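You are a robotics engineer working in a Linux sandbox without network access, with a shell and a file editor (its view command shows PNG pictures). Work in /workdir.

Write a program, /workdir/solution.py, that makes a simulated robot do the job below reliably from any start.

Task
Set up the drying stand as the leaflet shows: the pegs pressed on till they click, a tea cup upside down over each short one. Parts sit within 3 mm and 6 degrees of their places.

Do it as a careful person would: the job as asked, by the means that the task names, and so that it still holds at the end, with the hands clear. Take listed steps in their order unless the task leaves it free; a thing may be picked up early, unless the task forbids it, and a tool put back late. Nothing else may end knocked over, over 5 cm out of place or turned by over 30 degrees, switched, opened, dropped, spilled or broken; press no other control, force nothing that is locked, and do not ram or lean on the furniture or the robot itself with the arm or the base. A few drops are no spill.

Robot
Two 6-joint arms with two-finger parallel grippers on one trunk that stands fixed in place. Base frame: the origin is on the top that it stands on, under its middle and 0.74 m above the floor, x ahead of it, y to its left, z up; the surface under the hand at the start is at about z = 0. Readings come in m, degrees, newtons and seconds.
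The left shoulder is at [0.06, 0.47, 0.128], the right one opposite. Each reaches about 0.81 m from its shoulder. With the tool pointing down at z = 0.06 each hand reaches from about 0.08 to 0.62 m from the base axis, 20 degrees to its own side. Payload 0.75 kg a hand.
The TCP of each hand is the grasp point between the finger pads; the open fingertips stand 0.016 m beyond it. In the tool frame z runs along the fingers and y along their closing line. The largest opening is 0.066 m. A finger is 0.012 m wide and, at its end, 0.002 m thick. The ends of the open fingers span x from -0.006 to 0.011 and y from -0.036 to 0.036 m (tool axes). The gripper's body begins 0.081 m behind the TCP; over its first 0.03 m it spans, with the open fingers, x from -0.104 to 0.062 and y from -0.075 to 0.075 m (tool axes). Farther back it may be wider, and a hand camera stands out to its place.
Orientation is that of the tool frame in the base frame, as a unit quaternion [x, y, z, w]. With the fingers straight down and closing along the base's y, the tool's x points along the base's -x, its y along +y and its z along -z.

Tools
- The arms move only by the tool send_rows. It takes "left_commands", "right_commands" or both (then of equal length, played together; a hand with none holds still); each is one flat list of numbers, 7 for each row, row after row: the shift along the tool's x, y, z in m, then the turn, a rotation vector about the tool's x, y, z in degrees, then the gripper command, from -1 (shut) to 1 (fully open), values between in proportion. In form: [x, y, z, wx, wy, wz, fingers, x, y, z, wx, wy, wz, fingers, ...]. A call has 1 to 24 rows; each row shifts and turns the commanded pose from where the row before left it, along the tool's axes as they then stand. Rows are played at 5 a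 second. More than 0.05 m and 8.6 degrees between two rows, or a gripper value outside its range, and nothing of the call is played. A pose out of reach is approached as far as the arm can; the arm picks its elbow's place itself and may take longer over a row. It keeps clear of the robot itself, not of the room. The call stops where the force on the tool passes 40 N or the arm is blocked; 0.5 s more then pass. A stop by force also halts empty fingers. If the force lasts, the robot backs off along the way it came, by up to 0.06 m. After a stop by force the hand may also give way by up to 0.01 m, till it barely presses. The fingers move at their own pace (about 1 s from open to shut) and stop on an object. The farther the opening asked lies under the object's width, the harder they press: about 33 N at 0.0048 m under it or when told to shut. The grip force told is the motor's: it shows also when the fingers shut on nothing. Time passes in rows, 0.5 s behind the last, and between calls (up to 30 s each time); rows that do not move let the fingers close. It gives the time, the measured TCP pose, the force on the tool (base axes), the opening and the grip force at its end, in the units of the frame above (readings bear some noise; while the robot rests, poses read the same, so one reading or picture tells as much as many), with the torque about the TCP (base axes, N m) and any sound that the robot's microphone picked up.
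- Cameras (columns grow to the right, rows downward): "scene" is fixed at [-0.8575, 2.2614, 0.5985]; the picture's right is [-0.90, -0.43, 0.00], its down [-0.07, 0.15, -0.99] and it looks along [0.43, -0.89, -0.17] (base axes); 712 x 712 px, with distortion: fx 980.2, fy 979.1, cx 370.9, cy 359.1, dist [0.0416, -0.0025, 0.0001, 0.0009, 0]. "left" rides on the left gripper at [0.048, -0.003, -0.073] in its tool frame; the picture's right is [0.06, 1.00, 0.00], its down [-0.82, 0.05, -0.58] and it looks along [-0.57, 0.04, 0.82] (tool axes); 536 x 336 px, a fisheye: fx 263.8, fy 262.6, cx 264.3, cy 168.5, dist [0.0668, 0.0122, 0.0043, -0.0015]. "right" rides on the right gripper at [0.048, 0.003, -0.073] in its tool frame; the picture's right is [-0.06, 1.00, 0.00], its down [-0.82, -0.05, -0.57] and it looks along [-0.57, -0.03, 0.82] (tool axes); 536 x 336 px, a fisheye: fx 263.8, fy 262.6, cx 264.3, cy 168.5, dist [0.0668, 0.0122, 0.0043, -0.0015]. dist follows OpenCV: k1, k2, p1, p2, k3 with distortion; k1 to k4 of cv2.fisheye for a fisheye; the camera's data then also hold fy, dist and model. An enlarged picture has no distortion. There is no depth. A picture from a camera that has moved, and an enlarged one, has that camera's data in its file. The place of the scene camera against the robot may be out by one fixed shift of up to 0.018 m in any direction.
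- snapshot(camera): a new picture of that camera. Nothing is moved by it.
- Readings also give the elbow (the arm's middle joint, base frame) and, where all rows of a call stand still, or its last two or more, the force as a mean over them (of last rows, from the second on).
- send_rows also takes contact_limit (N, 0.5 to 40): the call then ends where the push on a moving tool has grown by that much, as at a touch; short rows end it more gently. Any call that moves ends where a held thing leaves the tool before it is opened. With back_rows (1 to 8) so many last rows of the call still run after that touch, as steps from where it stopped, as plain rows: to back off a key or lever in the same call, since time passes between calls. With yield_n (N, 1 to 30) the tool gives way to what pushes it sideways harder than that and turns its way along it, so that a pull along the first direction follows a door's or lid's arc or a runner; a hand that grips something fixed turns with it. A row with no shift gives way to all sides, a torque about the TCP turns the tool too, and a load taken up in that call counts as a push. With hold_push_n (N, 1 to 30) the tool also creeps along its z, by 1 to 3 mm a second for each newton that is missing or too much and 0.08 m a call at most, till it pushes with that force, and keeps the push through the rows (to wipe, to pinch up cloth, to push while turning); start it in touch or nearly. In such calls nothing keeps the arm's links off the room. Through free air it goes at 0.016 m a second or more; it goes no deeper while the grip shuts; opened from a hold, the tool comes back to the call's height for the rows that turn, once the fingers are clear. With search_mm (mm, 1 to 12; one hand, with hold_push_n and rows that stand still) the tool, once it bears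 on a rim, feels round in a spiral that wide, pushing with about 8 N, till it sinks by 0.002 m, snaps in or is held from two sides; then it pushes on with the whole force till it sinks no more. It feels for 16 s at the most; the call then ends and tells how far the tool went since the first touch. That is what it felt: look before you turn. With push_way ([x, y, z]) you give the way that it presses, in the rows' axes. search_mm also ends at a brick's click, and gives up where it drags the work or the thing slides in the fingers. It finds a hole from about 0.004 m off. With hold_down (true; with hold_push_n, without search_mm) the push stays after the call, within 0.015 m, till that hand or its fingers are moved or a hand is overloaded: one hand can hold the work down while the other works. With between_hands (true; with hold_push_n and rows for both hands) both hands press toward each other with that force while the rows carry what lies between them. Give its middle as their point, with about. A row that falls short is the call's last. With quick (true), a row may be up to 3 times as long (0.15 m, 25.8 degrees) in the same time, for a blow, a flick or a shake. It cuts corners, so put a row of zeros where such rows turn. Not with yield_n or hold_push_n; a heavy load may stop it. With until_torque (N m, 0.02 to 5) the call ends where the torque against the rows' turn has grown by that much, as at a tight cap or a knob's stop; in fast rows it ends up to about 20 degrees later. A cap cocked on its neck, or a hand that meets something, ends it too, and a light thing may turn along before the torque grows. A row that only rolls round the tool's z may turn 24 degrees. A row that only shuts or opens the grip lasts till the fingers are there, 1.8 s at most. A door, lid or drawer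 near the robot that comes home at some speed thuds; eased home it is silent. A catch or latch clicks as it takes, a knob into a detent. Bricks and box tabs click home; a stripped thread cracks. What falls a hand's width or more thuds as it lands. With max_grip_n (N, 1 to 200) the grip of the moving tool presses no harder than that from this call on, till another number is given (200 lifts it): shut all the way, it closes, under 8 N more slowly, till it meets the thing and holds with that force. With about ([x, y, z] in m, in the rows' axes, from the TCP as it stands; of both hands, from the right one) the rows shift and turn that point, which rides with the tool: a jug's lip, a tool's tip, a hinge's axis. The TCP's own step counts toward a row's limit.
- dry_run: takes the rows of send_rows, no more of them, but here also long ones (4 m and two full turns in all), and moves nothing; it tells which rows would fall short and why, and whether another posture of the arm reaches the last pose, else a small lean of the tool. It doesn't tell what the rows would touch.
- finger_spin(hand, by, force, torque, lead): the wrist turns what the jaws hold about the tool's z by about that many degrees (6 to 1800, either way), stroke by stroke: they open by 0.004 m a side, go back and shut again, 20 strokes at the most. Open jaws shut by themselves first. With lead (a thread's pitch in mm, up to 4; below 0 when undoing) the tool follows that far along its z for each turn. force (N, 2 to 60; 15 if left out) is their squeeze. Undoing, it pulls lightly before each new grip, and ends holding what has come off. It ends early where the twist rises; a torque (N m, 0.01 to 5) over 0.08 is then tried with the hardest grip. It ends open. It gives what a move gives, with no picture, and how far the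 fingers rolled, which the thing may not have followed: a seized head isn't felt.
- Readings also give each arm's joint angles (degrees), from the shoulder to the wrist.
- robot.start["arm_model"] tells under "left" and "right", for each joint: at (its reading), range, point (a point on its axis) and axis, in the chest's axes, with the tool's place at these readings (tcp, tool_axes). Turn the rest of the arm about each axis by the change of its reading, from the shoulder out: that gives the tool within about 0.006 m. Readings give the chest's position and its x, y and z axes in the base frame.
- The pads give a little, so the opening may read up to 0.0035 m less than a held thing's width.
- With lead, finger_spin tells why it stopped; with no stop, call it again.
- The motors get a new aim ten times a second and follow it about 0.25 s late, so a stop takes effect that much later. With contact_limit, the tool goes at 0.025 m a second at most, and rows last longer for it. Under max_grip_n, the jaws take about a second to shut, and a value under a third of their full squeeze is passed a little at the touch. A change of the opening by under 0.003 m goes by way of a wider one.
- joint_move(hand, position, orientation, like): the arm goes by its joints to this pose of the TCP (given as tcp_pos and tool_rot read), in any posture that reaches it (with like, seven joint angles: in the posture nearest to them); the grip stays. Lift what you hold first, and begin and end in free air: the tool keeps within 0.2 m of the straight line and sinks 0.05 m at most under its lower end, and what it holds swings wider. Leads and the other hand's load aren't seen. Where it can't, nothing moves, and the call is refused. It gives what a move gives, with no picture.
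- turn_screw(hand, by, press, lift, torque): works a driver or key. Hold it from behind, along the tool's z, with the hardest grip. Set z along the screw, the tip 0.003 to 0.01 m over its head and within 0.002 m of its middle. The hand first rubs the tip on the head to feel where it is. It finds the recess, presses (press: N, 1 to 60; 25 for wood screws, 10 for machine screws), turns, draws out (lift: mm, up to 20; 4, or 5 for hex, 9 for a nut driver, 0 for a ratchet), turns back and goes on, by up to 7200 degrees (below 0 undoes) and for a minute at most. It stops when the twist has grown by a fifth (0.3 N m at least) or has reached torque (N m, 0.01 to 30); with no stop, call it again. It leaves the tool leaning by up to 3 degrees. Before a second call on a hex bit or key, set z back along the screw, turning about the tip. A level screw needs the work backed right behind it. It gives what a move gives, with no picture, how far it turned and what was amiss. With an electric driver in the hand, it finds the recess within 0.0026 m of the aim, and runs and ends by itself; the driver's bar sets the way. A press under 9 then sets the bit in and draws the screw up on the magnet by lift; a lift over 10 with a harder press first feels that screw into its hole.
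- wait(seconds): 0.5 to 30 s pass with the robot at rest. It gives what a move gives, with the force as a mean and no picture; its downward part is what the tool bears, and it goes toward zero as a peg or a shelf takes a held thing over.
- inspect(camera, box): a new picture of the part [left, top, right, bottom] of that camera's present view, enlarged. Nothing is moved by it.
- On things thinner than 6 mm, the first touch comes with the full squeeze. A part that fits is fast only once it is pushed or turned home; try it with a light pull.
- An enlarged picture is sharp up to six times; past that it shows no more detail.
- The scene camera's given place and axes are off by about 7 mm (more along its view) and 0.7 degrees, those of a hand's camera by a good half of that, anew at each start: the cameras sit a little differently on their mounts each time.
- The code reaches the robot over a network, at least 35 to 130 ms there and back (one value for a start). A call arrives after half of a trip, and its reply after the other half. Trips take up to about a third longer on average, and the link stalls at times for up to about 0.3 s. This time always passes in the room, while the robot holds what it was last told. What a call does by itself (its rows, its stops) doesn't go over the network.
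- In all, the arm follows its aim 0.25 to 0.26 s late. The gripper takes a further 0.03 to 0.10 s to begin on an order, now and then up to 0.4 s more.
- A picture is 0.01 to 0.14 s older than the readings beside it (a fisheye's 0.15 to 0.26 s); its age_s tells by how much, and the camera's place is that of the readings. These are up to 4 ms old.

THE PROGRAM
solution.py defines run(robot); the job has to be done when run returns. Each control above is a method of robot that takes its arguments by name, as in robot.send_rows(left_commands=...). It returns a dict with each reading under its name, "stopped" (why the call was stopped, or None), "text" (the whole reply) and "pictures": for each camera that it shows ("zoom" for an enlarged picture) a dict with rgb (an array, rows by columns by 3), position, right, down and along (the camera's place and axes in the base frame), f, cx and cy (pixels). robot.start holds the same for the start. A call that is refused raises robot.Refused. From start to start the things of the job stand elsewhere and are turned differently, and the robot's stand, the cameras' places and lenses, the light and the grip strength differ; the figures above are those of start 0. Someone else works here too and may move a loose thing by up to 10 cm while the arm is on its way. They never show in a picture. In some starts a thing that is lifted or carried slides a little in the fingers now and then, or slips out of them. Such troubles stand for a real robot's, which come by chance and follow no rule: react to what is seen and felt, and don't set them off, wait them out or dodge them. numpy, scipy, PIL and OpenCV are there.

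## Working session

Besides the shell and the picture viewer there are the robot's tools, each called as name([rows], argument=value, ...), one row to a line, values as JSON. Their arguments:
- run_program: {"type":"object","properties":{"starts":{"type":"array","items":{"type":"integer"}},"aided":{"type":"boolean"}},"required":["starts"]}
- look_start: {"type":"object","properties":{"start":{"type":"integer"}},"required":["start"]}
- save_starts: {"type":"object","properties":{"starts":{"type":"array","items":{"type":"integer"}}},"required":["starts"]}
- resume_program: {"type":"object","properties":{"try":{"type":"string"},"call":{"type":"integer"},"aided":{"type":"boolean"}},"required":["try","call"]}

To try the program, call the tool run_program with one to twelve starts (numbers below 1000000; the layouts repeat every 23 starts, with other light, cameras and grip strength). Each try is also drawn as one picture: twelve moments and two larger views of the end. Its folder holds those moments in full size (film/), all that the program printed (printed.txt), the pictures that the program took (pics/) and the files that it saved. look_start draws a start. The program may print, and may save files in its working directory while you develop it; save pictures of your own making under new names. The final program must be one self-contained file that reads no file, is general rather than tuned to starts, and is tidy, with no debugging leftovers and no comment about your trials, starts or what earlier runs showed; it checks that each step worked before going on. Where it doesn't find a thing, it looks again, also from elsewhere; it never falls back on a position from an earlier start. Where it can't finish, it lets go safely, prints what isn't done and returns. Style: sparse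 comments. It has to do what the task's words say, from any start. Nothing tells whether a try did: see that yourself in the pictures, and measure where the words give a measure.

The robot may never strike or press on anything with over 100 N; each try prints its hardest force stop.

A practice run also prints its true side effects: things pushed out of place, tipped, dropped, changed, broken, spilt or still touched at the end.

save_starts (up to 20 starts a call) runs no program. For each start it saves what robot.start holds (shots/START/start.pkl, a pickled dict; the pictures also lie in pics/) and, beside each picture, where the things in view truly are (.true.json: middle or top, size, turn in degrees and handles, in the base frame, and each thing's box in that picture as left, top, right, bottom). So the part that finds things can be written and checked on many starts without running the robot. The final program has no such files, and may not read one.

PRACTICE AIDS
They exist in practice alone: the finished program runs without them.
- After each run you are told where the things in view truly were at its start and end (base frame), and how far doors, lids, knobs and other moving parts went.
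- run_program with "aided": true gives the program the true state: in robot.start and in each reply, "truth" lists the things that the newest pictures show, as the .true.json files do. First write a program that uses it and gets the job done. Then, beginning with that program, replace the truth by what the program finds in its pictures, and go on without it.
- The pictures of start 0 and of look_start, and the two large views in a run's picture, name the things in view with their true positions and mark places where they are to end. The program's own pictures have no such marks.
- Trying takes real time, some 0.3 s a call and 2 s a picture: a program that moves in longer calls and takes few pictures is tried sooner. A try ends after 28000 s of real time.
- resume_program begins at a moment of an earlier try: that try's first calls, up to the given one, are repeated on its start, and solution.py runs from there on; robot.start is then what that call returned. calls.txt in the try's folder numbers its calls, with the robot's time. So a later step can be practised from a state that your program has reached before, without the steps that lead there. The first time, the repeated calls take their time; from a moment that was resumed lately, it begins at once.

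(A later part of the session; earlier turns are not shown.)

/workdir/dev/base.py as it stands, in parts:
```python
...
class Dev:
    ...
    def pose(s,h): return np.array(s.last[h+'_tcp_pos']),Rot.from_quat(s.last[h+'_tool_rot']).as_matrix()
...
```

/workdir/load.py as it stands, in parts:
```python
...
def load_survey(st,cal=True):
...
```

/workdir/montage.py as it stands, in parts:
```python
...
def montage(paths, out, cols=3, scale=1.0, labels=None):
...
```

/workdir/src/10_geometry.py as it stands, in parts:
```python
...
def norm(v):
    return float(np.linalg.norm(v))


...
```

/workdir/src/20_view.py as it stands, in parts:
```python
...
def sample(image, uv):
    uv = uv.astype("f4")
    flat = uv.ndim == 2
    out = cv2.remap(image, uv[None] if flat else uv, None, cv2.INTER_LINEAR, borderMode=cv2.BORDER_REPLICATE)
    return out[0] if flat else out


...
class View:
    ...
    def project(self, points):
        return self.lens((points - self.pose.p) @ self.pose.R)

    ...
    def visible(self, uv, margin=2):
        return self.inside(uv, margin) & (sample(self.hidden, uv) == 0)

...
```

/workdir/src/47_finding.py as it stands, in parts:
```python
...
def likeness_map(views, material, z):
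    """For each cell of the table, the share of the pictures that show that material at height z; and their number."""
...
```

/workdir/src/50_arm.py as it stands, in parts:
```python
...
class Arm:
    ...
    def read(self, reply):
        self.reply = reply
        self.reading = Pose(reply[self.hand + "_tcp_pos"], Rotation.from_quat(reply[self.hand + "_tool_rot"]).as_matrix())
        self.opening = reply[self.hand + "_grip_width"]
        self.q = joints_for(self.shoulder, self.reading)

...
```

```bash
cd /workdir; cat src/30_slab.py src/40_calibration.py
```

```text
# ------------------------------------------------------------------ the slab

SLAB_HALF = (0.09, 0.16)
SLAB_TOP = 0.02
SLAB_ROUND = 0.003
FRAME_TOP = 0.0277
STUD_TOP = 0.032
STUDS = [(0.048, 0.117 - 0.078 * i) for i in range(4)]
TALL_STUD = (-0.042, -0.122)
HOOP_FRAMES = [(-0.042, 0.128 - 0.036 * i) for i in range(4)]
HOLDER_FRAME = (-0.042, -0.046)
FRAMES = [(*c, 0.035, 0.011) for c in HOOP_FRAMES] + [(*HOLDER_FRAME, 0.038, 0.031)]


def rectangle(x, y, a, b, z, step, inset):
    """Points along a rectangle's sides and their outward normals."""
    points, normals = [], []
    for s in (1, -1):
        for t in np.linspace(inset - a, a - inset, 2 + int(2 * (a - inset) / step)):
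            points.append((x + t, y + s * b, z))
            normals.append((0, s, 0))
        for t in np.linspace(inset - b, b - inset, 2 + int(2 * (b - inset) / step)):
            points.append((x + s * a, y + t, z))
            normals.append((s, 0, 0))
    return np.array(points), np.array(normals, float)


RIMS, RIM_NORMALS = (np.vstack(v) for v in zip(*(rectangle(*f, FRAME_TOP, 0.007, 0.007) for f in FRAMES)))
EDGES, EDGE_NORMALS = rectangle(0, 0, *np.subtract(SLAB_HALF, SLAB_ROUND), 0.015, 0.006, 0.008)


def spot_slab(view):
    """A rough pose of the slab from the pattern of its white frames, and how well it matches."""
    cell = 0.002
    xs, ys = np.arange(0.1, 0.7, cell), np.arange(-0.55, 0.3, cell)
    grid = np.stack(np.broadcast_arrays(xs[:, None], ys[None], FRAME_TOP), -1)
    uv = view.project(grid)
    seen = view.visible(uv)
    gray = sample(view.colour("gray"), uv)
    stone = cv2.blur(sample(view.colour("stone"), uv) * seen, (11, 11))
    ridge = ramp(gray - cv2.morphologyEx(gray, cv2.MORPH_OPEN, np.ones((5, 5))), 5, 45) * seen * (stone > 0.3)
    ridge = cv2.GaussianBlur(ridge.astype("f4"), (0, 0), 1)
    wood = (sample(view.colour("wood"), uv) * seen).astype("f4")
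    signs = np.array([(1, 1), (1, -1), (-1, -1), (-1, 1)])
    best = (-np.inf,)
    for yaw in np.arange(-21, 22, 3) * DEG:
        for scale in (0.94, 1.0, 1.06):
            def corners(x, y, a, b):
                p = (signs * (a, b) + (x, y)) @ rot_z(yaw)[:2, :2].T * scale / cell
                return [np.round((p[:, ::-1] + (100, 75)) * 16).astype(np.int32)]
            lines, body = np.zeros((2, 150, 200), "f4")
            for frame in FRAMES:
                cv2.polylines(lines, corners(*frame), True, 1, 1, shift=4)
            cv2.fillPoly(body, corners(0, 0, *SLAB_HALF), 1, shift=4)
            lines = cv2.GaussianBlur(lines, (0, 0), 1)
            lines -= cv2.GaussianBlur(lines, (0, 0), 4)
            score = (cv2.matchTemplate(ridge, lines, cv2.TM_CCORR) / scale
                     - 0.01 * cv2.matchTemplate(wood, body, cv2.TM_CCORR))
            _, top, _, (j, i) = cv2.minMaxLoc(score)
            if top > best[0]:
                best = (top, standing(xs[i + 75], ys[j + 100], yaw), scale)
    top, slab, scale = best
    seen_at = view.project(slab(RIMS * (scale, scale, 1)))
    keep = view.inside(seen_at)
    start = slab.inv() * view.pose
    camera = solve_pose(lambda c: (view.lens(c.inv()(RIMS[keep])) - seen_at[keep]).ravel() / 10, start, start,
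                        spread(1, 1, 1, 0.03, 0.03, 0.03))[0]
    return camera, top


def slab_marks(view, camera, reach):
    """The frames' rims and the slab's far edges in the picture: model points, pixels and normals."""
    to_camera = camera.inv()
    offsets = np.arange(-reach, reach + 0.01, 0.5)[None]
    gray = view.colour("gray")
    uv, t, n = edge_frames(view, to_camera, RIMS, np.cross(UP, RIM_NORMALS))
    width = np.abs(((view.lens(to_camera(RIMS + RIM_NORMALS * 0.003)) - uv) * n).sum(1))
    width = np.maximum(width, 2.5)[:, None]
    top = sum(profiles(gray, uv, t, n, offsets + width * k) for k in (-0.2, 0, 0.2)) / 3
    a, b = (profiles(gray, uv, t, n, offsets + width * k) for k in (-0.9, 0.9))
    shift, height = best_peak(top - (a + b) / 2, offsets[0])
    at = uv + n * shift[:, None]
    sides = np.maximum(sample(gray, at + n * width), sample(gray, at - n * width))
    good = (height > 14) & (sample(gray, at) > sides + 8) & view.visible(at, 4) & (sample(view.colour("white"), at) > 0.5)
    marks = [(RIMS[good], at[good], n[good])]

    ray = EDGES - camera.p
    ahead = (ray * EDGE_NORMALS).sum(1, keepdims=True)
    touch = EDGE_NORMALS * -ray[:, 2:] + UP * ahead
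    points = EDGES + SLAB_ROUND * touch / np.linalg.norm(touch, axis=1, keepdims=True)
    uv, t, n = edge_frames(view, to_camera, points, np.cross(EDGE_NORMALS, UP))
    n *= np.sign(((view.lens(to_camera(points + EDGE_NORMALS * 1e-3)) - uv) * n).sum(1, keepdims=True))
    warm = view.rgb[..., 0] - 0.5 * view.rgb[..., 2]
    shift, height = best_peak(profiles(warm, uv, t, n, offsets + 1) - profiles(warm, uv, t, n, offsets - 1), offsets[0])
    at = uv + n * shift[:, None]
    good = ((height > 6) & (ahead[:, 0] > 0.005) & view.visible(at, 5)
            & (sample(view.colour("stone"), at - 4 * n) > 0.5) & (sample(view.colour("wood"), at + 3.5 * n) > 0.5))
    marks.append((points[good], at[good], n[good]))
    return [np.vstack(v) for v in zip(*marks)]


def track_slab(view, prior, prior_info, reaches=(6, 4, 2.5, 2)):
    """The camera's pose in the slab's frame, the picture's information on it and the number of marks that fit."""
    camera, info, fitting = prior, np.zeros((6, 6)), 0
    for reach in reaches:
        points, at, n = slab_marks(view, camera, reach)
        if len(points) < 8:
            return prior, np.zeros((6, 6)), 0
        sigma = max(0.4, reach / 5)
        camera, info, r = solve_pose(lambda c: ((view.lens(c.inv()(points)) - at) * n).sum(1) / sigma,
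                                     camera, prior, prior_info, 3)
        fitting = int((np.abs(r) < 1.5).sum())
    return camera, info, fitting


# --------------------------------------------------------------- calibration

ARM_SPREAD = np.r_[np.array([2, 1, 1, 3, 3, 3]) * DEG, [3 * MM] * 3, [0.4 * DEG] * 3,
                   1 * MM, 1 * MM, 1.5 * MM, 0.25 * DEG, 0.25 * DEG]
READING_NOISE = np.diag(np.square([0.25 * MM] * 3 + [0.06 * DEG] * 3))


class Kinematics:
    """One arm's true geometry: joint zeros, the camera's mount and the seat of its base."""

    def __init__(self, shoulder, mount):
        self.shoulder = shoulder
        self.given_mount = mount
        self.set(np.zeros(len(ARM_SPREAD)))

    def set(self, errors):
        self.errors = errors
        self.zeros = errors[:6]
        self.mount = self.given_mount.plus(errors[6:12])
        tip = rot((*errors[15:17], 0))
        self.base = Pose(self.shoulder + errors[12:15] - tip @ self.shoulder, tip)

    def tool(self, q):
        return self.base * chain(self.shoulder, q + self.zeros)[0]

    def camera(self, q):
        return self.tool(q) * self.mount

    def joints(self, tool):
        return joints_for(self.shoulder, self.base.inv() * tool) - self.zeros

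    def joints_of(self, picture):
        return joints_for(self.shoulder, camera_reading(picture) * self.given_mount.inv())


class Calibration:
    """Fits both arms' errors and the slab's pose to the hand cameras' sightings of the slab."""

    def __init__(self, kinematics):
        self.kinematics = kinematics
        self.sightings = []
        self.slab = None

    def add(self, hand, q, camera, info):
        if self.slab is None:
            rough = self.kinematics[hand].camera(q) * camera.inv()
            self.slab = standing(*rough.p[:2], rough.yaw)
        self.sightings.append((hand, q, camera, np.linalg.inv(np.linalg.inv(info + np.eye(6)) + READING_NOISE)))

    def _set(self, x):
        n = len(ARM_SPREAD)
        for i, hand in enumerate(HANDS):
            self.kinematics[hand].set(x[i * n:(i + 1) * n])
        self.slab = standing(*x[-3:])

    def _misfits(self, x):
        self._set(x)
        to_slab = self.slab.inv()
        return np.array([(to_slab * self.kinematics[hand].camera(q)).minus(camera)
                         for hand, q, camera, _ in self.sightings])

    def solve(self):
        """Returns each sighting's misfit as a chi-square."""
        x = np.r_[(*(self.kinematics[hand].errors for hand in HANDS), self.slab.p[:2], self.slab.yaw)]
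        prior = np.diag(np.r_[np.tile(ARM_SPREAD, 2) ** -2, 0, 0, 0])
        weights = np.array([s[3] for s in self.sightings])
        for softness in (1e6, 1e4, 300, 30, 30):
            r = self._misfits(x)
            jac = np.stack([self._misfits(x + d) - r for d in np.eye(len(x)) * 1e-6], -1) / 1e-6
            chi = np.einsum("ni,nij,nj->n", r, weights, r)
            weighted = np.einsum("nik,nij->nkj", jac, weights / (1 + chi / softness)[:, None, None])
            normal = np.einsum("nkj,njl->kl", weighted, jac) + prior
            x = x - np.linalg.solve(normal, np.einsum("nkj,nj->k", weighted, r) + prior @ x)
        r = self._misfits(x)
        return np.einsum("ni,nij,nj->n", r, weights, r)


class HandView(View):
    """A hand camera's picture, placed by the arm's joint angles, with the fingers masked."""

    def __init__(self, picture, gain, hand, kinematics, q, opening):
        super().__init__(picture, gain, None)
        self.hand, self.kinematics, self.q, self.opening = hand, kinematics, q, opening
        self.aimed = chain(kinematics.shoulder, q)[0] * kinematics.given_mount
        self.aimed = self.aimed.inv() * camera_reading(picture)
        self.place()

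    def place(self):
        self.tool = self.kinematics.tool(self.q)
        self.pose = self.tool * self.kinematics.mount * self.aimed
        self.hidden = self.paint(finger_pieces(self.opening), self.tool, 2 + int(self.focal[0] / 200))


def calibrate(views, kinematics):
    """Sets the arms' errors; returns the slab's pose and how many pictures of each hand agree with it."""
    fit = Calibration(kinematics)
    for hand in HANDS:
        spotted = sorted(((*spot_slab(view), view) for view in views if view.hand == hand), key=lambda s: -s[1])
        for camera, score, view in spotted[:5]:
            camera, info, marks = track_slab(view, camera, spread(*[0.03] * 3, *[0.1] * 3))
            if score > max(35, 0.55 * spotted[0][1]) and marks > 80:
                fit.add(hand, view.q, camera, info)
    for reaches in ((6, 4, 2.5, 2), (4, 2.5, 2), (2.5, 2), None):
        if not fit.sightings:
            return None, dict.fromkeys(HANDS, 0)
        misfits = fit.solve()
        for view in views:
            view.place()
        if reaches is None:
            return fit.slab, {hand: sum(s[0] == hand and m < 60 for s, m in zip(fit.sightings, misfits)) for hand in HANDS}
        fit.sightings = []
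        for view in views:
            camera, info, marks = track_slab(view, fit.slab.inv() * view.pose, spread(*[0.01] * 3, *[0.03] * 3), reaches)
            if marks > 70:
                fit.add(view.hand, view.q, camera, info)
```

```bash
cd /workdir; cat src/45_parts.py src/46_boxes.py src/47_finding.py
```

```text
# ------------------------------------------------------------------ the parts

def turned(*profile):
    """A convex body of revolution from (radius, height) pairs in mm."""
    a = np.linspace(0, 2 * np.pi, 48, endpoint=False)
    return np.vstack([np.c_[r * np.cos(a), r * np.sin(a), np.full(len(a), z)] for r, z in profile]) * MM


def block(a, b, low, high, corner, bevel):
    """A box with rounded upright corners and bevelled edges, from half sizes and heights in mm."""
    angle = np.linspace(0, np.pi / 2, 5)
    rings = [(low, bevel), (low + 0.3 * bevel, 0.3 * bevel), (low + bevel, 0),
             (high - bevel, 0), (high - 0.3 * bevel, 0.3 * bevel), (high, bevel)]
    return np.array([(sx * (a - corner + (corner - less) * np.cos(t)), sy * (b - corner + (corner - less) * np.sin(t)), z)
                     for z, less in rings for sx in (1, -1) for sy in (1, -1) for t in angle]) * MM


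def plate(thickness, *profile):
    """An upright plate from (half width, height) pairs in mm."""
    return np.array([(sx * a, sy * thickness / 2, z) for a, z in profile for sx in (1, -1) for sy in (1, -1)]) * MM


def rod(a, b, radius):
    return np.vstack([np.add(end, radius * np.vstack([np.eye(3), -np.eye(3)])) for end in (a, b)]) * MM


class Kind:
    """A sort of thing: its colour, the convex pieces that show it, and upright boxes (mm) that hold it."""

    def __init__(self, name, material, pieces, boxes, core, period=0.0, foot=0.0, count=1):
        self.name, self.material, self.pieces = name, material, pieces
        self.boxes = np.array(boxes) * MM
        self.core = UP * core * MM
        self.period, self.foot, self.count = period, foot, count
        self.height = self.boxes[:, 3].max()
        ring = np.array([(np.cos(t), np.sin(t)) for t in np.arange(12) * 30 * DEG]).round(6)
        lows = [0, *self.boxes[:-1, 3]]
        self.points = np.array([(*(np.sign(d) * (a - corner, b - corner) + d * corner), z)
                                for (a, b, corner, top), low in zip(self.boxes, lows)
                                for z in np.linspace(low, top, 2 + int((top - low) / 0.025)) for d in ring])


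def peg_kind(name, material, height, core, count):
    pieces = [turned((19.5, 0), (19.5, 2), (11, 11)), turned((10, 11), (7, 17)), turned((7, 11), (7, height - 5), (4, height))]
    return Kind(name, material, pieces, [(19.5, 19.5, 19.5, 5), (15, 15, 15, 13), (7, 7, 7, height)], core, count=count)


PEG = peg_kind("short peg", "white", 48, 6, 4)
TALL_PEG = peg_kind("tall peg", "orange", 110, 6, 1)
CUP = Kind("cup", "green", [turned((27, 0), (26, 20), (24.5, 36), (22.3, 51.5), (18, 60))],
           [(27, 27, 27, 36), (24.5, 24.5, 24.5, 60)], 30, count=4)
HOOP = Kind("hoop", "teal", [block(32, 8, 0, 12, 2, 1)], [(32, 8, 2, 12), (25.5, 2.5, 2.5, 75)], 7, np.pi, count=4)
HOLDER = Kind("spoon holder", "white", [block(35, 28, 0, 70, 6, 1.8)], [(35, 28, 6, 70)], 35, np.pi)
DIVIDER = Kind("divider", "glossy teal",
               [plate(3, (20.3, 0), (24.3, 4), (24.3, 66)), plate(3, (18, 60), (18, 83), (16.5, 86.5), (13, 88))],
               [(24.3, 1.5, 1.5, 66), (18, 1.5, 1.5, 88)], 45, np.pi, foot=0.006)
KINDS = (CUP, TALL_PEG, PEG, HOLDER, HOOP, DIVIDER)

SPOUT = [(0, 0, 117), (9, 0, 139), (32, 0, 148), (55, 0, 139), (66, 0, 117)]
TAP = Kind("tap", "other", [turned((15, 26), (6, 34))] + [rod(a, b, 4) for a, b in zip(SPOUT, SPOUT[1:])],
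           [(17, 17, 17, 36)], 30, 2 * np.pi)


def part_marks(view, pieces, material, pose, reach):
    """Where a part's outline shows in a picture: model points, pixels, normals, and how many were in sight."""
    to_camera = view.pose.inv() * pose
    points, tangents = outline(pieces, to_camera, 140)
    uv, t, n = edge_frames(view, to_camera, points, tangents)
    seen = view.visible(uv, 3)
    if seen.sum() < 4:
        return np.zeros((0, 3)), np.zeros((0, 2)), np.zeros((0, 2)), 0
    points, uv, t, n = points[seen], uv[seen], t[seen], n[seen]
    scale = view.focal[0] / norm(to_camera(points.mean(0)))
    reach = max(1.5, reach * scale)
    offsets = np.arange(-reach - 0.5, reach + 0.6, 0.5)[None]
    likeness = view.colour(material)
    step = np.linalg.norm(profiles(view.rgb, uv, t, n, offsets + 0.8) - profiles(view.rgb, uv, t, n, offsets - 0.8), axis=2)
    inner, outer = (profiles(likeness, uv, t, n, offsets + k)
                    for k in (-max(2, 1.2 * MM * scale), max(2.5, 0.8 * MM * scale)))
    gate = ramp(inner - outer, 0.1, 0.6)
    shift, height = best_peak(step * gate * (1 - 0.3 * (offsets / reach) ** 2), offsets[0])
    at = uv + n * shift[:, None]
    good = (height > 5) & view.visible(at, 3)
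    return points[good], at[good], n[good], len(points)


def fit_part(views, pieces, material, prior, prior_info, reaches=(4 * MM, 2 * MM, MM)):
    """A part's pose from its outlines, their information on it, and per view the marks that fit and those in sight."""
    pose, info, tally = prior, np.zeros((6, 6)), np.zeros((len(views), 2))
    for reach in reaches:
        marks = [part_marks(view, pieces, material, pose, reach) for view in views]
        if sum(len(m[0]) for m in marks) < 8:
            return prior, np.zeros((6, 6)), np.array([(0, m[3]) for m in marks]).reshape(-1, 2)
        sigmas = [max(0.5, max(reach / 4, 0.3 * MM) * view.focal[0] / norm(view.pose.p - pose.p)) for view in views]

        def misfit(p):
            return np.concatenate([((view.project(p(points)) - at) * n).sum(1) / sigma
                                   for view, (points, at, n, _), sigma in zip(views, marks, sigmas)])
        pose, info, r = solve_pose(misfit, pose, prior, prior_info, 3)
        each = np.split(np.abs(r) < 2, np.cumsum([len(m[0]) for m in marks])[:-1])
        tally = np.array([(e.sum(), m[3]) for e, m in zip(each, marks)])
    return pose, info, tally


ON_TABLE = spread(0.02, 0.02, 0.3 * MM, 0.1 * DEG, 0.1 * DEG, 0.5)


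# ------------------------------------------------------------------ obstacles
# An obstacle is an upright box with round corners: x, y, yaw, half length, half width, corner, top, slope of the top.

def boxes_of(kind, pose):
    if pose.tilt < 10 * DEG:
        return np.array([(*pose.p[:2], pose.yaw, a, b, corner, pose.p[2] + top, 0) for a, b, corner, top in kind.boxes])
    points = pose(kind.points)
    return box_round(points[:, :2], points[:, 2].max())


def box_round(points, top, corner=0.0):
    centre, size, angle = cv2.minAreaRect(points.astype("f4"))
    half = np.divide(size, 2)
    return np.array([(*centre, angle * DEG, *half, min(corner, *half), top, 0)])


def clearance(boxes, points):
    """Each point's distance from the nearest box."""
    x, y, yaw, a, b, corner, top, slope = np.asarray(boxes, "f4").T[:, :, None]
    px, py, pz = np.asarray(points, "f4").T
    c, s = np.cos(yaw), np.sin(yaw)
    along = (px - x) * c + (py - y) * s
    u, v = np.abs(along) - a + corner, np.abs((py - y) * c - (px - x) * s) - b + corner
    side = np.hypot(np.maximum(u, 0), np.maximum(v, 0)) + np.minimum(np.maximum(u, v), 0) - corner
    over = (pz - top - slope * along) / np.hypot(1, slope)
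    return np.where((side > 0) & (over > 0) & (slope == 0), np.hypot(side, over), np.maximum(side, over)).min(0)


# ------------------------------------------------------------- finding things

CELL = 0.004
TABLE = np.array([(-0.04, -0.72), (0.68, 0.6)])
CELLS = lattice(*(np.arange(a, b, CELL) for a, b in TABLE.T))
CELLS_SHAPE = tuple(len(np.unique(c)) for c in CELLS.T)


def likeness_map(views, material, z):
    """For each cell of the table, the share of the pictures that show that material at height z; and their number."""
    points = np.c_[CELLS, np.full(len(CELLS), z)].astype("f4")
    total, weight = np.zeros((2, *CELLS_SHAPE), "f4")
    for view in views:
        ray = (points - view.pose.p.astype("f4")).reshape(*CELLS_SHAPE, 3)
        uv = view.lens(ray @ view.pose.R.astype("f4"))
        w = view.visible(uv) * ramp(np.hypot(ray[..., 0], ray[..., 1]), 0.55, 0.3)
        total += sample(view.colour(material), uv) * w
        weight += w
    return total / (weight + 0.1), weight


def views_of(views, point, most=7):
    sees = [v for v in views if norm(v.pose.p - point) < 0.55 and v.visible(v.project(point[None]), 5)[0]]
    return sorted(sees, key=lambda v: norm(v.pose.p - point))[:most]


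def match(views, kind, rest, place, span=0.015):
    """The pose near place whose outlines best part the thing's colour from the rest, and that contrast."""
    period = kind.period if rest.tilt < 0.1 else 2 * np.pi
    steps = np.arange(-span, span + 1e-6, 0.003)
    shifts = lattice(steps, steps, [0])
    maps = [(cv2.dilate(v.colour(kind.material), np.ones((3, 3))), v.colour(kind.material)) for v in views]
    best = (0.0, standing(*place) * rest)
    for yaw in np.arange(0, period or 1e-6, 12 * DEG):
        pose = standing(*place, yaw) * rest
        total, count = np.zeros((2, len(shifts)))
        for view, (grown, plain) in zip(views, maps):
            to_camera = view.pose.inv() * pose
            points, tangents = outline(kind.pieces, to_camera, 40)
            n = edge_frames(view, to_camera, points, tangents)[2] * view.focal[0] * 0.003 / norm(to_camera.p)
            uv = view.project(pose(points) + shifts[:, None])
            seen = view.visible(uv + n)
            total += ((sample(grown, uv - 0.6 * n) - sample(plain, uv + 1.2 * n)) * seen).sum(1)
            count += seen.sum(1)
        score = total / (count + 15)
        if score.max() > best[0]:
            best = (score.max(), pose.moved(*shifts[score.argmax()]))
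    return best


def find(views, kind, rest, allowed, count):
    """Up to count things of a kind that lie on the table as rest says, among the allowed cells: (quality, pose)."""
    corners = rest(np.vstack(kind.pieces))
    z = rest(kind.core)[2]
    likely = likeness_map(views, kind.material, z)[0] ** 2 * allowed.reshape(CELLS_SHAPE)
    size = np.clip(np.ptp(corners[:, :2], axis=0).max() / 6 / CELL, 1.5, 3)
    found, open_cells = [], allowed.copy()
    for _ in range(count + 7):
        peaks = cv2.GaussianBlur(likely, (0, 0), size).ravel() * open_cells
        if len(found) == count or peaks.max() < 0.04:
            break
        place = CELLS[peaks.argmax()]
        near = views_of(views, np.r_[place, z])
        contrast, pose = match(near, kind, rest, place)
        if contrast > 0.2 and norm(pose.p[:2] - rest.p[:2] - place) > 0.013:
            contrast, pose = match(near, kind, rest, pose.p[:2] - rest.p[:2])
        pose, _, tally = fit_part(near, kind.pieces, kind.material, pose, ON_TABLE)
        quality = (contrast + tally[:, 0].sum() / (tally[:, 1].sum() + 40)) / 2
        open_cells &= np.linalg.norm(CELLS - place, axis=1) > 0.015
        print("  ", kind.name, place, round(contrast, 2), round(quality, 2), len(near)) if VERBOSE else None
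        if quality > 0.5 and all(norm(pose.p - other.p) > 0.015 for _, other in found):
            found.append((quality, pose))
            likely[(clearance(boxes_of(kind, pose), np.c_[CELLS, 0 * CELLS[:, 0]]) < 0.012).reshape(CELLS_SHAPE)] = 0
    return found


VERBOSE = False
```

```bash
cd /workdir; cat src/50_arm.py dev/e4.py dev/log.py load.py t21.py t13.py
```

```text
# ------------------------------------------------------------------- the arms

JOINT_LOW = np.array([-170, -90, -78, -80, 12, -165]) * DEG
JOINT_HIGH = np.array([170, 66, 72, 80, 120, 165]) * DEG
FRICTION = np.array([0.14, 0.15, 0.45, 0.12, 0.2, 0.15]) * DEG
TRIM_LIMIT = np.array([0.4, 1.2, 0.7, 0.4, 0.5, 0.4]) * DEG
USEFUL_REACH = 0.585


class Stopped(Exception):
    """A move that should have been free ended against something."""


def eased(count):
    return (1 - np.cos(np.linspace(0, np.pi, count + 1)[1:])) / 2


class Arm:
    """Moves one arm to true poses, allowing for its geometry's errors and its joints' friction."""

    def __init__(self, robot, hand):
        self.robot, self.hand = robot, hand
        start = robot.start
        self.shoulder = np.add(start["chest position"], start["arm_model"][hand]["point"][1])
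        self.read(start)
        self.kinematics = Kinematics(self.shoulder, self.reading.inv() * camera_reading(start["pictures"][hand]))
        self.aim = self.q
        self.trim = np.zeros((2, 6))
        self.gap = FULL_OPENING

    def read(self, reply):
        self.reply = reply
        self.reading = Pose(reply[self.hand + "_tcp_pos"], Rotation.from_quat(reply[self.hand + "_tool_rot"]).as_matrix())
        self.opening = reply[self.hand + "_grip_width"]
        self.q = joints_for(self.shoulder, self.reading)

    @property
    def tool(self):
        return self.kinematics.tool(self.q)

    def slack(self, tool):
        """How far within reach a pose lies, in m; negative where the arm can't take it."""
        q = self.kinematics.joints(tool)
        room = min((q - JOINT_LOW).min(), (JOINT_HIGH - q).min()) * 0.2
        return min(USEFUL_REACH - stretch(self.shoulder, tool), room)

    def sync(self):
        """Makes the commanded pose known again."""
        pose, q = self.reading, self.q
        try:
            self.read(self.robot.joint_move(hand=self.hand, position=pose.p.tolist(), like=self.reply[self.hand + "_joint angles"],
                                            orientation=Rotation.from_matrix(pose.R).as_quat().tolist()))
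        except self.robot.Refused:
            pass
        self.aim = q

    def lag(self, q, forward):
        backward = -FRICTION
        backward[1] = -(1.15 + 4.7 * (rot_y(q[1]) @ UPPER_ARM)[0]) * DEG
        return np.where(forward, FRICTION + self.trim[0], backward + self.trim[1])

    def send(self, aims, still=0, **options):
        """Plays commanded joint angles as rows; returns why the arm was stopped, if it was."""
        fingers = 2 * self.gap / FULL_OPENING - 1
        here, rows = chain(self.shoulder, self.aim)[0], []
        for aim in aims:
            step = chain(self.shoulder, self.aim)[0].minus(chain(self.shoulder, aim)[0])
            count = 1 + int(max(norm(step[:3]) / 0.047, norm(step[3:]) / (8.3 * DEG)))
            for t in np.linspace(0, 1, count + 1)[1:]:
                there = chain(self.shoulder, self.aim + (aim - self.aim) * t)[0]
                shift = here.inv() * there
                rows.append([*shift.p, *rotvec(shift.R) / DEG, fingers])
                here = there
            self.aim = aim
        rows += [[0] * 6 + [fingers]] * still
        for i in range(0, len(rows), 24):
            self.read(self.robot.send_rows(**{self.hand + "_commands": np.ravel(rows[i:i + 24]).tolist()}, **options))
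            if self.reply["stopped"]:
                self.aim = self.q
                return self.reply["stopped"]
        return None

    def follow(self, path, still=0, learn=True, **options):
        q, aim, aims = self.q, self.aim, []
        forward, moved = np.zeros((2, 6), bool)
        for goal in path:
            moving = np.abs(goal - q) > 0.04 * DEG
            forward = np.where(moving, goal > q, forward)
            moved |= moving
            q = np.where(moving, goal, q)
            aim = np.where(moving, goal + self.lag(goal, forward), aim)
            aims.append(aim)
        stopped = self.send(aims, still, **options)
        if learn and not stopped:
            self.trim += 0.5 * (q - self.q) * moved * np.array([forward, ~forward])
            self.trim = np.clip(self.trim, -TRIM_LIMIT, TRIM_LIMIT)
        return stopped

    def line(self, start, goal, step=0.03):
        """Joint angles along a straight line of the tool."""
        d = goal.minus(start)
        count = 1 + int(np.pi / 2 * max(norm(d[:3]) / step, norm(d[3:]) / (7 * DEG)))
        return [self.kinematics.joints(start.plus(d * t)) for t in eased(count)]

    def swing(self, start, goal):
        """Joint angles along a straight line of the joints."""
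        a, b = self.kinematics.joints(start), self.kinematics.joints(goal)
        poses = [chain(self.shoulder, a + (b - a) * t)[0] for t in np.linspace(0, 1, 7)]
        steps = np.array([p.minus(o) for p, o in zip(poses, poses[1:])]).reshape(6, 2, 3)
        rate = (np.linalg.norm(steps, axis=2) / (0.04, 8 * DEG)).max() * 6
        t = np.cumsum([0.3, 0.65] + [1] * int(rate) + [0.65, 0.35, 0.15])
        return [a + (b - a) * s for s in t / t[-1]]

    def at_height(self, tool, z):
        """That pose at another height, drawn in toward the shoulder if it must be."""
        wrist = tool.p - tool.R[:, 2] * WRIST_TO_TCP - self.shoulder + UP * (z - tool.p[2])
        most = np.sqrt(max((USEFUL_REACH + 0.005) ** 2 - wrist[2] ** 2, 0.01))
        inward = wrist[:2] * min(0, most / norm(wrist[:2]) - 1)
        return tool.moved(*inward, z - tool.p[2])


LOOKS = {
    "right": [(0.34, -0.42, 0.16, 80, 30, 0), (0.46, -0.35, 0.27, 60, 30, -15), (0.37, -0.2, 0.19, 140, -20, 15),
              (0.4, -0.18, 0.18, 160, 30, 0), (0.33, -0.01, 0.26, 90, 30, 0), (0.23, 0.01, 0.16, 10, 30, 15),
              (0.25, -0.13, 0.17, -20, 30, 15), (0.29, -0.07, 0.19, -50, -20, -15), (0.24, -0.12, 0.19, -70, -20, 0),
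              (0.3, -0.32, 0.26, -60, 30, 0), (0.41, -0.28, 0.24, -90, -10, 0), (0.28, -0.46, 0.3, -100, -20, 0),
              (0.31, -0.59, 0.28, 0, -20, 0), (0.46, -0.53, 0.28, 90, -20, 0)],
    "left": [(0.31, 0.24, 0.26, 30, -10, 0), (0.27, 0.11, 0.26, 30, -20, 0), (0.22, 0.09, 0.23, 0, 30, 0),
             (0.19, 0.01, 0.23, -10, -10, -15), (0.38, 0.12, 0.24, -70, 30, 15), (0.41, 0.08, 0.25, -80, 30, -15),
             (0.37, 0.11, 0.24, -160, 30, 15), (0.33, 0.09, 0.22, 170, -20, -15), (0.21, 0.38, 0.28, -110, -20, 0),
             (0.49, 0.42, 0.25, -90, 0, 0)]}
PARK={'left':Pose((0.3,0.47,0.28),tool_axes(0)),'right':Pose((0.3,-0.5,0.26),tool_axes(0))}
def run(robot):
    arms={h:Arm(robot,h) for h in HANDS}
    def go(a,T):
        s=a.tool; z=max(s.p[2],T.p[2])
        for k in range(8):
            s1,T1=a.at_height(s,z),a.at_height(T,z); mid=a.swing(s1,T1)
            low=min(a.kinematics.tool(q).p[2] for q in mid)
            if low>=max(s.p[2],T.p[2])-0.015: break
            z+=0.02
        path=(a.line(s,s1) if z>s.p[2]+0.01 else [])+mid+(a.line(T1,T) if z>T.p[2]+0.001 else [])
        st=a.follow(path,still=2)
        print(' ',a.hand,a.reply['time_s'],st,np.round(a.tool.minus(T)*([1e3]*3+[57.3]*3),1),np.round((a.aim-a.q)/DEG,2))
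    for a in arms.values():
        q=a.q; a.sync(); print(' ',a.reply['time_s'],np.round((a.q-q)/DEG,2))
    a=arms['left']; go(a,a.at_height(a.tool,max(0.28,a.tool.p[2]))); go(a,PARK['left'])
    for h in ('right','left'):
        a=arms[h]
        for x,y,z,hd,le,ro in LOOKS[h]:
            go(a,Pose((x,y,z),tool_axes(hd*DEG,le*DEG,ro*DEG))); robot.snapshot(camera=h)
        go(a,PARK[h])


import pickle as _pickle, time as _time
class Recorder:
    def __init__(s, robot):
        s._r=robot; s.start=robot.start; s.Refused=robot.Refused; s._f=open('log.pkl','wb'); s._put('start',{},robot.start)
    def _put(s,name,kw,reply):
        _pickle.dump((name,kw,reply),s._f); s._f.flush()
    def __getattr__(s,name):
        def call(**kw):
            try: r=getattr(s._r,name)(**kw)
            except s.Refused as e:
                s._put(name,kw,str(e)); print('REFUSED',name,e); raise
            s._put(name,kw,r); return r
        return call
_run=run
def run(robot):
    import sys, contextlib, traceback
    t=_time.time()
    with open('trace.txt','w',buffering=1) as f, contextlib.redirect_stdout(f):
        try: _run(Recorder(robot))
        except BaseException: traceback.print_exc(file=f); raise
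    print(''.join(l for l in open('trace.txt') if not l.startswith(' '))[-700:].strip())
    print('real %.0f s, cpu %.0f s'%(_time.time()-t,_time.process_time()))
import glob, pickle, os, sys, time, json
for _f in sorted(glob.glob('/workdir/src/*.py')): exec(compile(open(_f).read(),_f,'exec'))
from montage import montage
np.set_printoptions(precision=2,suppress=True,linewidth=170)
SH={'left':np.array([0.06,0.47,0.128]),'right':np.array([0.06,-0.47,0.128])}
def bgr(v): return np.clip(v.rgb[...,::-1],0,255).astype(np.uint8).copy()
def dots(im,uv,col=(0,0,255),r=0.8):
    for u in uv:
        if np.all(np.abs(u)<5000): cv2.circle(im,tuple(np.round(u*16).astype(int)),int(r*16),col,-1,cv2.LINE_AA,4)
    return im
MO={'left':Pose([0.04769,-0.00333,-0.07374],rot(np.radians([-28.039,-26.5,83.698]))),'right':Pose([0.04785,0.00287,-0.07302],rot(np.radians([-26.84,-28.573,90.281])))}
def readlog(path):
    out=[]
    with open(path if path.endswith('.pkl') else path+'/log.pkl','rb') as f:
        while True:
            try: out.append(pickle.load(f))
            except (EOFError,pickle.UnpicklingError): return out
class Stub:
    def __init__(s,start): s.start=start
def survey_dir(st): return sorted(glob.glob(f'/workdir/runs/00[89]_start{st}')+glob.glob(f'/workdir/runs/010_start{st}'))[0]
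def load_survey(st,cal=True):
    L=readlog(survey_dir(st)); arms={h:Arm(Stub(L[0][2]),h) for h in HANDS}; K={h:arms[h].kinematics for h in HANDS}
    pics=[(kw['camera'],r['pictures'][kw['camera']]) for n,kw,r in L if n=='snapshot']
    gains={h:white_balance([p for g,p in pics if g==h]) for h in HANDS}
    slab=None
    if cal:
        c=pickle.load(open(f'/workdir/tmp/cal{st}.pkl','rb')); slab=Pose(*c['slab'])
        for h in HANDS: K[h].set(c[h])
    views=[HandView(p,gains[h],h,K[h],K[h].joints_of(p),0.066) for h,p in pics]
    return arms,K,views,gains,slab,L
def load_found(st):
    KN={k.name:k for k in KINDS}
    return [(KN[n],Pose(p,R)) for n,p,R in pickle.load(open(f'/workdir/tmp/found{st}.pkl','rb'))]
def crop(v,im,p,half=0.07,size=200):
    u=v.project(p[None])[0]; r=half*v.focal[0]/norm(v.pose.p-p); s=size/2/r
    return cv2.warpAffine(im,np.array([[s,0,size/2-s*u[0]],[0,s,size/2-s*u[1]]]),(size,size),flags=cv2.INTER_CUBIC)
exec(open('load.py').read())
cv2.setNumThreads(1)
VERBOSE=len(sys.argv)==2
for st in map(int,sys.argv[1:]):
    arms,K,views,gains,slab,L=load_survey(st); t=time.process_time(); found=[]; o=''
    p=CELLS; P=np.c_[p,0*p[:,0]]; s=slab.inv()(P)
    ok=(p[:,1]<0.4)&(p[:,1]>-0.68)&(p[:,0]<0.64)&(p[:,0]>0.02)&((np.abs(s[:,0])>0.09)|(np.abs(s[:,1])>0.16))&(np.hypot(*p.T)>0.07)&~((p[:,0]>0.5)&(np.abs(p[:,1]-slab.p[1])<0.19))
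    for kind in KINDS:
        F=find(views,kind,Pose((0,0,kind.foot)),ok,kind.count)
        for q,pose in F: found.append((kind.name,pose.p,pose.R)); ok&=clearance(boxes_of(kind,pose),P)>0.005
        o+=' %s %d %.2f'%(kind.name[:5],len(F),min([f[0] for f in F]+[9]))
    print(st,'%.0fs'%(time.process_time()-t),o,flush=True); pickle.dump(found,open(f'tmp/found{st}.pkl','wb'))
exec(open('load.py').read())
cv2.setNumThreads(1)
_s=Calibration.solve
def solve(self):
    global chi; chi=_s(self); return chi
Calibration.solve=solve
for st in map(int,sys.argv[1:]):
    t=time.time(); arms,K,shots,gains,_,L=load_survey(st,False)
    slab,n=calibrate(shots,K)
    print(st,slab.p[:2]*1e3,round(slab.yaw/DEG,1),{h:int(v) for h,v in n.items()},np.percentile(chi,[50,100]),'%.0fs'%(time.time()-t),flush=True)
    pickle.dump({h:K[h].errors for h in HANDS}|{'slab':(slab.p,slab.R)},open(f'tmp/cal{st}.pkl','wb'))
```

```bash
cd /workdir; cat montage.py; cat t14.py; ls tmp | head -80; ls runs
```

```text
import sys, cv2, numpy as np
def montage(paths, out, cols=3, scale=1.0, labels=None):
    ims=[cv2.imread(p) if isinstance(p,str) else p for p in paths]
    h=max(i.shape[0] for i in ims); w=max(i.shape[1] for i in ims)
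    rows=(len(ims)+cols-1)//cols
    M=np.zeros((rows*h,cols*w,3),np.uint8)
    for k,i in enumerate(ims):
        i=i.copy()
        if labels is not None: cv2.putText(i,str(labels[k]),(4,16),0,0.5,(0,255,255),1)
        M[k//cols*h:k//cols*h+i.shape[0],k%cols*w:k%cols*w+i.shape[1]]=i
    if scale!=1: M=cv2.resize(M,None,fx=scale,fy=scale,interpolation=cv2.INTER_AREA if scale<1 else cv2.INTER_CUBIC)
    cv2.imwrite(out,M)
if __name__=='__main__':
    out=sys.argv[1]; cols=int(sys.argv[2]); sc=float(sys.argv[3]); p=sys.argv[4:]
    montage(p,out,cols,sc,[x.split('/')[-1][:-4] for x in p])
exec(open('load.py').read())
ims=[]
xs,ys=np.arange(0.68,-0.04,-0.0025),np.arange(0.62,-0.72,-0.0025)
G=np.stack(np.broadcast_arrays(xs[:,None],ys[None],0.02),-1)
for st in range(23):
    arms,K,shots,gains,slab,L=load_survey(st)
    best=np.full(G.shape[:2],9.); im=np.zeros(G.shape,'f4')
    for s in shots:
        v=s.view(gains); uv=v.project(G); d=np.linalg.norm((G-v.pose.p)[...,:2],axis=-1)/v.pose.p[2]; d[~v.visible(uv)]=9
        k=d<best; im[k]=sample(v.rgb,uv)[k]; best=np.minimum(best,d)
    ims.append(np.clip(im[...,::-1]*1.4,0,255).astype(np.uint8))
montage(ims[:12],'tmp/a.png',3,1.15,list(range(12))); montage(ims[12:],'tmp/b.png',3,1.15,list(range(12,23)))
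a.png
b.png
c.png
cal.pkl
cal0.pkl
cal1.pkl
cal10.pkl
cal11.pkl
cal12.pkl
cal13.pkl
cal14.pkl
cal15.pkl
cal16.pkl
cal17.pkl
cal18.pkl
cal19.pkl
cal2.pkl
cal20.pkl
cal21.pkl
cal22.pkl
cal3.pkl
cal4.pkl
cal5.pkl
cal6.pkl
cal7.pkl
cal8.pkl
cal9.pkl
colours.pkl
found0.pkl
found1.pkl
found10.pkl
found11.pkl
found12.pkl
found13.pkl
found14.pkl
found15.pkl
found16.pkl
found17.pkl
found18.pkl
found19.pkl
found2.pkl
found20.pkl
found21.pkl
found22.pkl
found3.pkl
found4.pkl
found5.pkl
found6.pkl
found7.pkl
found8.pkl
found9.pkl
m_hand.png
m_scene.png
o1
o2
poses.pkl
poses2.pkl
q1left.pkl
q1right.pkl
q7left.pkl
q7right.pkl
tr1.png
tr7.png
track1.pkl
track7.pkl
001_start0
003_start10
005_start1
006_start1
006_start7
007_start1
008_start0
008_start2
009_start1
009_start10
009_start11
009_start12
009_start3
009_start4
009_start5
009_start6
009_start7
009_start8
009_start9
010_start13
010_start14
010_start15
010_start16
010_start17
010_start18
010_start19
010_start20
010_start21
010_start22
```

View /workdir/start0/pics/000_scene.png

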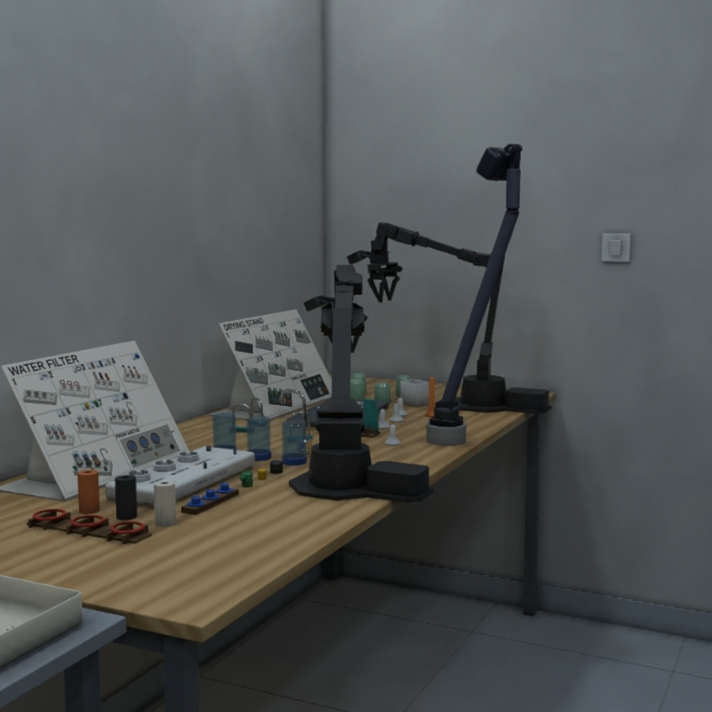

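```bash
cd /workdir; export OMP_NUM_THREADS=1 OPENBLAS_NUM_THREADS=1; (python t13.py 0 1 2 3 4 5 6 7 8 9 10 11 > tmp/o1 & python t13.py 12 13 14 15 16 17 18 19 20 21 22 > tmp/o2; wait); cat tmp/o1 tmp/o2
cat > t14.py <<'E'
exec(open('load.py').read())
ims=[]
xs,ys=np.arange(0.72,-0.04,-0.0015),np.arange(0.62,-0.72,-0.0015)
G=np.stack(np.broadcast_arrays(xs[:,None],ys[None],0.02),-1)
def mosaic(views):
    best=np.full(G.shape[:2],9.); im=np.zeros(G.shape,'f4')
    for v in views:
        uv=v.project(G); d=np.linalg.norm((G-v.pose.p)[...,:2],axis=-1)/v.pose.p[2]; d[~v.visible(uv)]=9
        k=d<best; im[k]=sample(v.rgb,uv)[k]; best=np.minimum(best,d)
    return np.clip(im[...,::-1]*1.4,0,255).astype(np.uint8)
def px(p): return np.c_[(0.62-p[...,1])/0.0015,(0.72-p[...,0])/0.0015]
if __name__=='__main__':
    S=list(map(int,sys.argv[1:]))
    for st in S:
        arms,K,views,gains,slab,L=load_survey(st); ims.append(mosaic(views))
    montage(ims,'tmp/a.png',2,1,S)
E
python t14.py 0 1 12 13
```

```text
0 [ 377.   -151.36] 3.5 {'left': 8, 'right': 10} [2.83 8.39] 24s
1 [ 389.22 -118.08] 1.6 {'left': 8, 'right': 8} [2.79 8.36] 20s
2 [ 395.29 -111.84] 3.2 {'left': 8, 'right': 9} [ 3.96 18.12] 18s
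3 [389.26 -92.25] 5.3 {'left': 8, 'right': 8} [ 4.04 12.94] 22s
4 [ 351.29 -153.27] -1.2 {'left': 8, 'right': 10} [3.91 8.31] 19s
5 [ 356.51 -172.26] 2.2 {'left': 6, 'right': 10} [ 2.66 10.31] 20s
6 [373.85 -31.96] 4.1 {'left': 9, 'right': 9} [ 3.75 13.13] 18s
7 [ 397.6  -179.21] 1.2 {'left': 7, 'right': 11} [3.42 6.95] 24s
8 [390.06 -70.71] -0.8 {'left': 9, 'right': 8} [ 4.4  28.55] 24s
9 [ 371.63 -107.39] 1.6 {'left': 8, 'right': 8} [3.63 8.53] 23s
10 [ 384.61 -121.8 ] -3.8 {'left': 8, 'right': 8} [ 3.17 22.81] 23s
11 [ 387.78 -205.87] 3.3 {'left': 8, 'right': 10} [3.14 7.46] 22s
12 [362.06 -85.28] -1.8 {'left': 9, 'right': 8} [3.33 9.95] 20s
13 [ 384.88 -197.33] 2.3 {'left': 8, 'right': 10} [ 3.64 10.34] 21s
14 [ 354.48 -235.75] -9.7 {'left': 6, 'right': 10} [ 3.46 15.33] 16s
15 [364.87 -64.19] 3.1 {'left': 9, 'right': 8} [ 2.95 10.19] 23s
16 [ 347.72 -135.05] 4.4 {'left': 8, 'right': 9} [ 3.33 15.66] 21s
17 [392.54 -85.64] 1.6 {'left': 9, 'right': 8} [ 3.04 10.  ] 22s
18 [363.49 -79.77] 0.5 {'left': 8, 'right': 8} [ 5.07 11.68] 20s
19 [362.1 -81.1] 6.1 {'left': 8, 'right': 8} [ 3.05 14.09] 22s
20 [ 351.07 -166.2 ] 3.9 {'left': 8, 'right': 9} [ 2.83 10.41] 24s
21 [ 404.43 -141.7 ] -0.3 {'left': 9, 'right': 8} [1.7  6.19] 23s
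22 [ 390.71 -116.07] -0.7 {'left': 9, 'right': 9} [2.88 8.64] 22s
```

View /workdir/tmp/a.png

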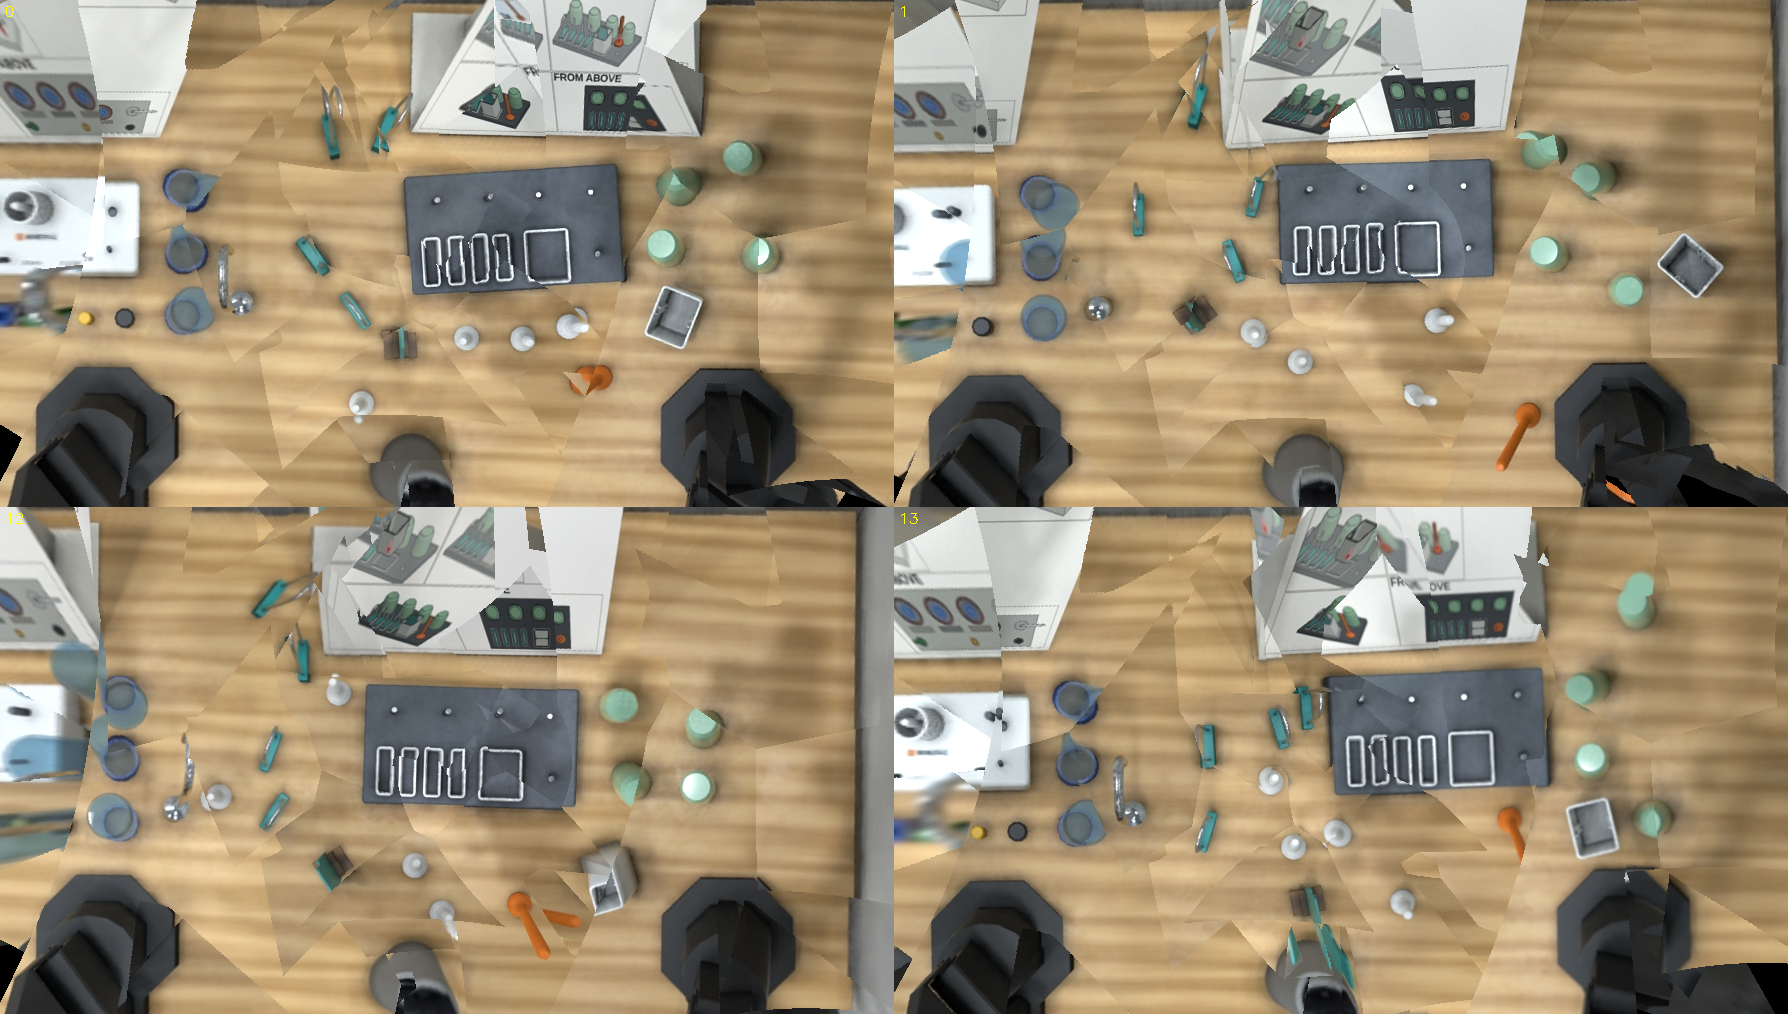

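```bash
cd /workdir; export OMP_NUM_THREADS=1 OPENBLAS_NUM_THREADS=1; cat > t24.py <<'E'
exec(open('load.py').read())
ims=[]
for st in map(int,sys.argv[1:]):
    arms,K,views,gains,slab,L=load_survey(st)
    o,w=likeness_map(views,'other',0.003); wh=likeness_map(views,'white',0.006)[0]; o2=likeness_map(views,'other',0.035)[0]
    f=lambda m: cv2.cvtColor(np.clip(m[::-1,::-1]*255,0,255).astype(np.uint8),cv2.COLOR_GRAY2BGR)
    a=f(o**4); a[(w<0.8)[::-1,::-1]]=(0,0,120)
    ims+=[a,f(wh**2),f(o2**4)]
montage(ims,'tmp/a.png',3,1.8)
E
python t24.py 0 1 12 13
```

```text
(no output)
```

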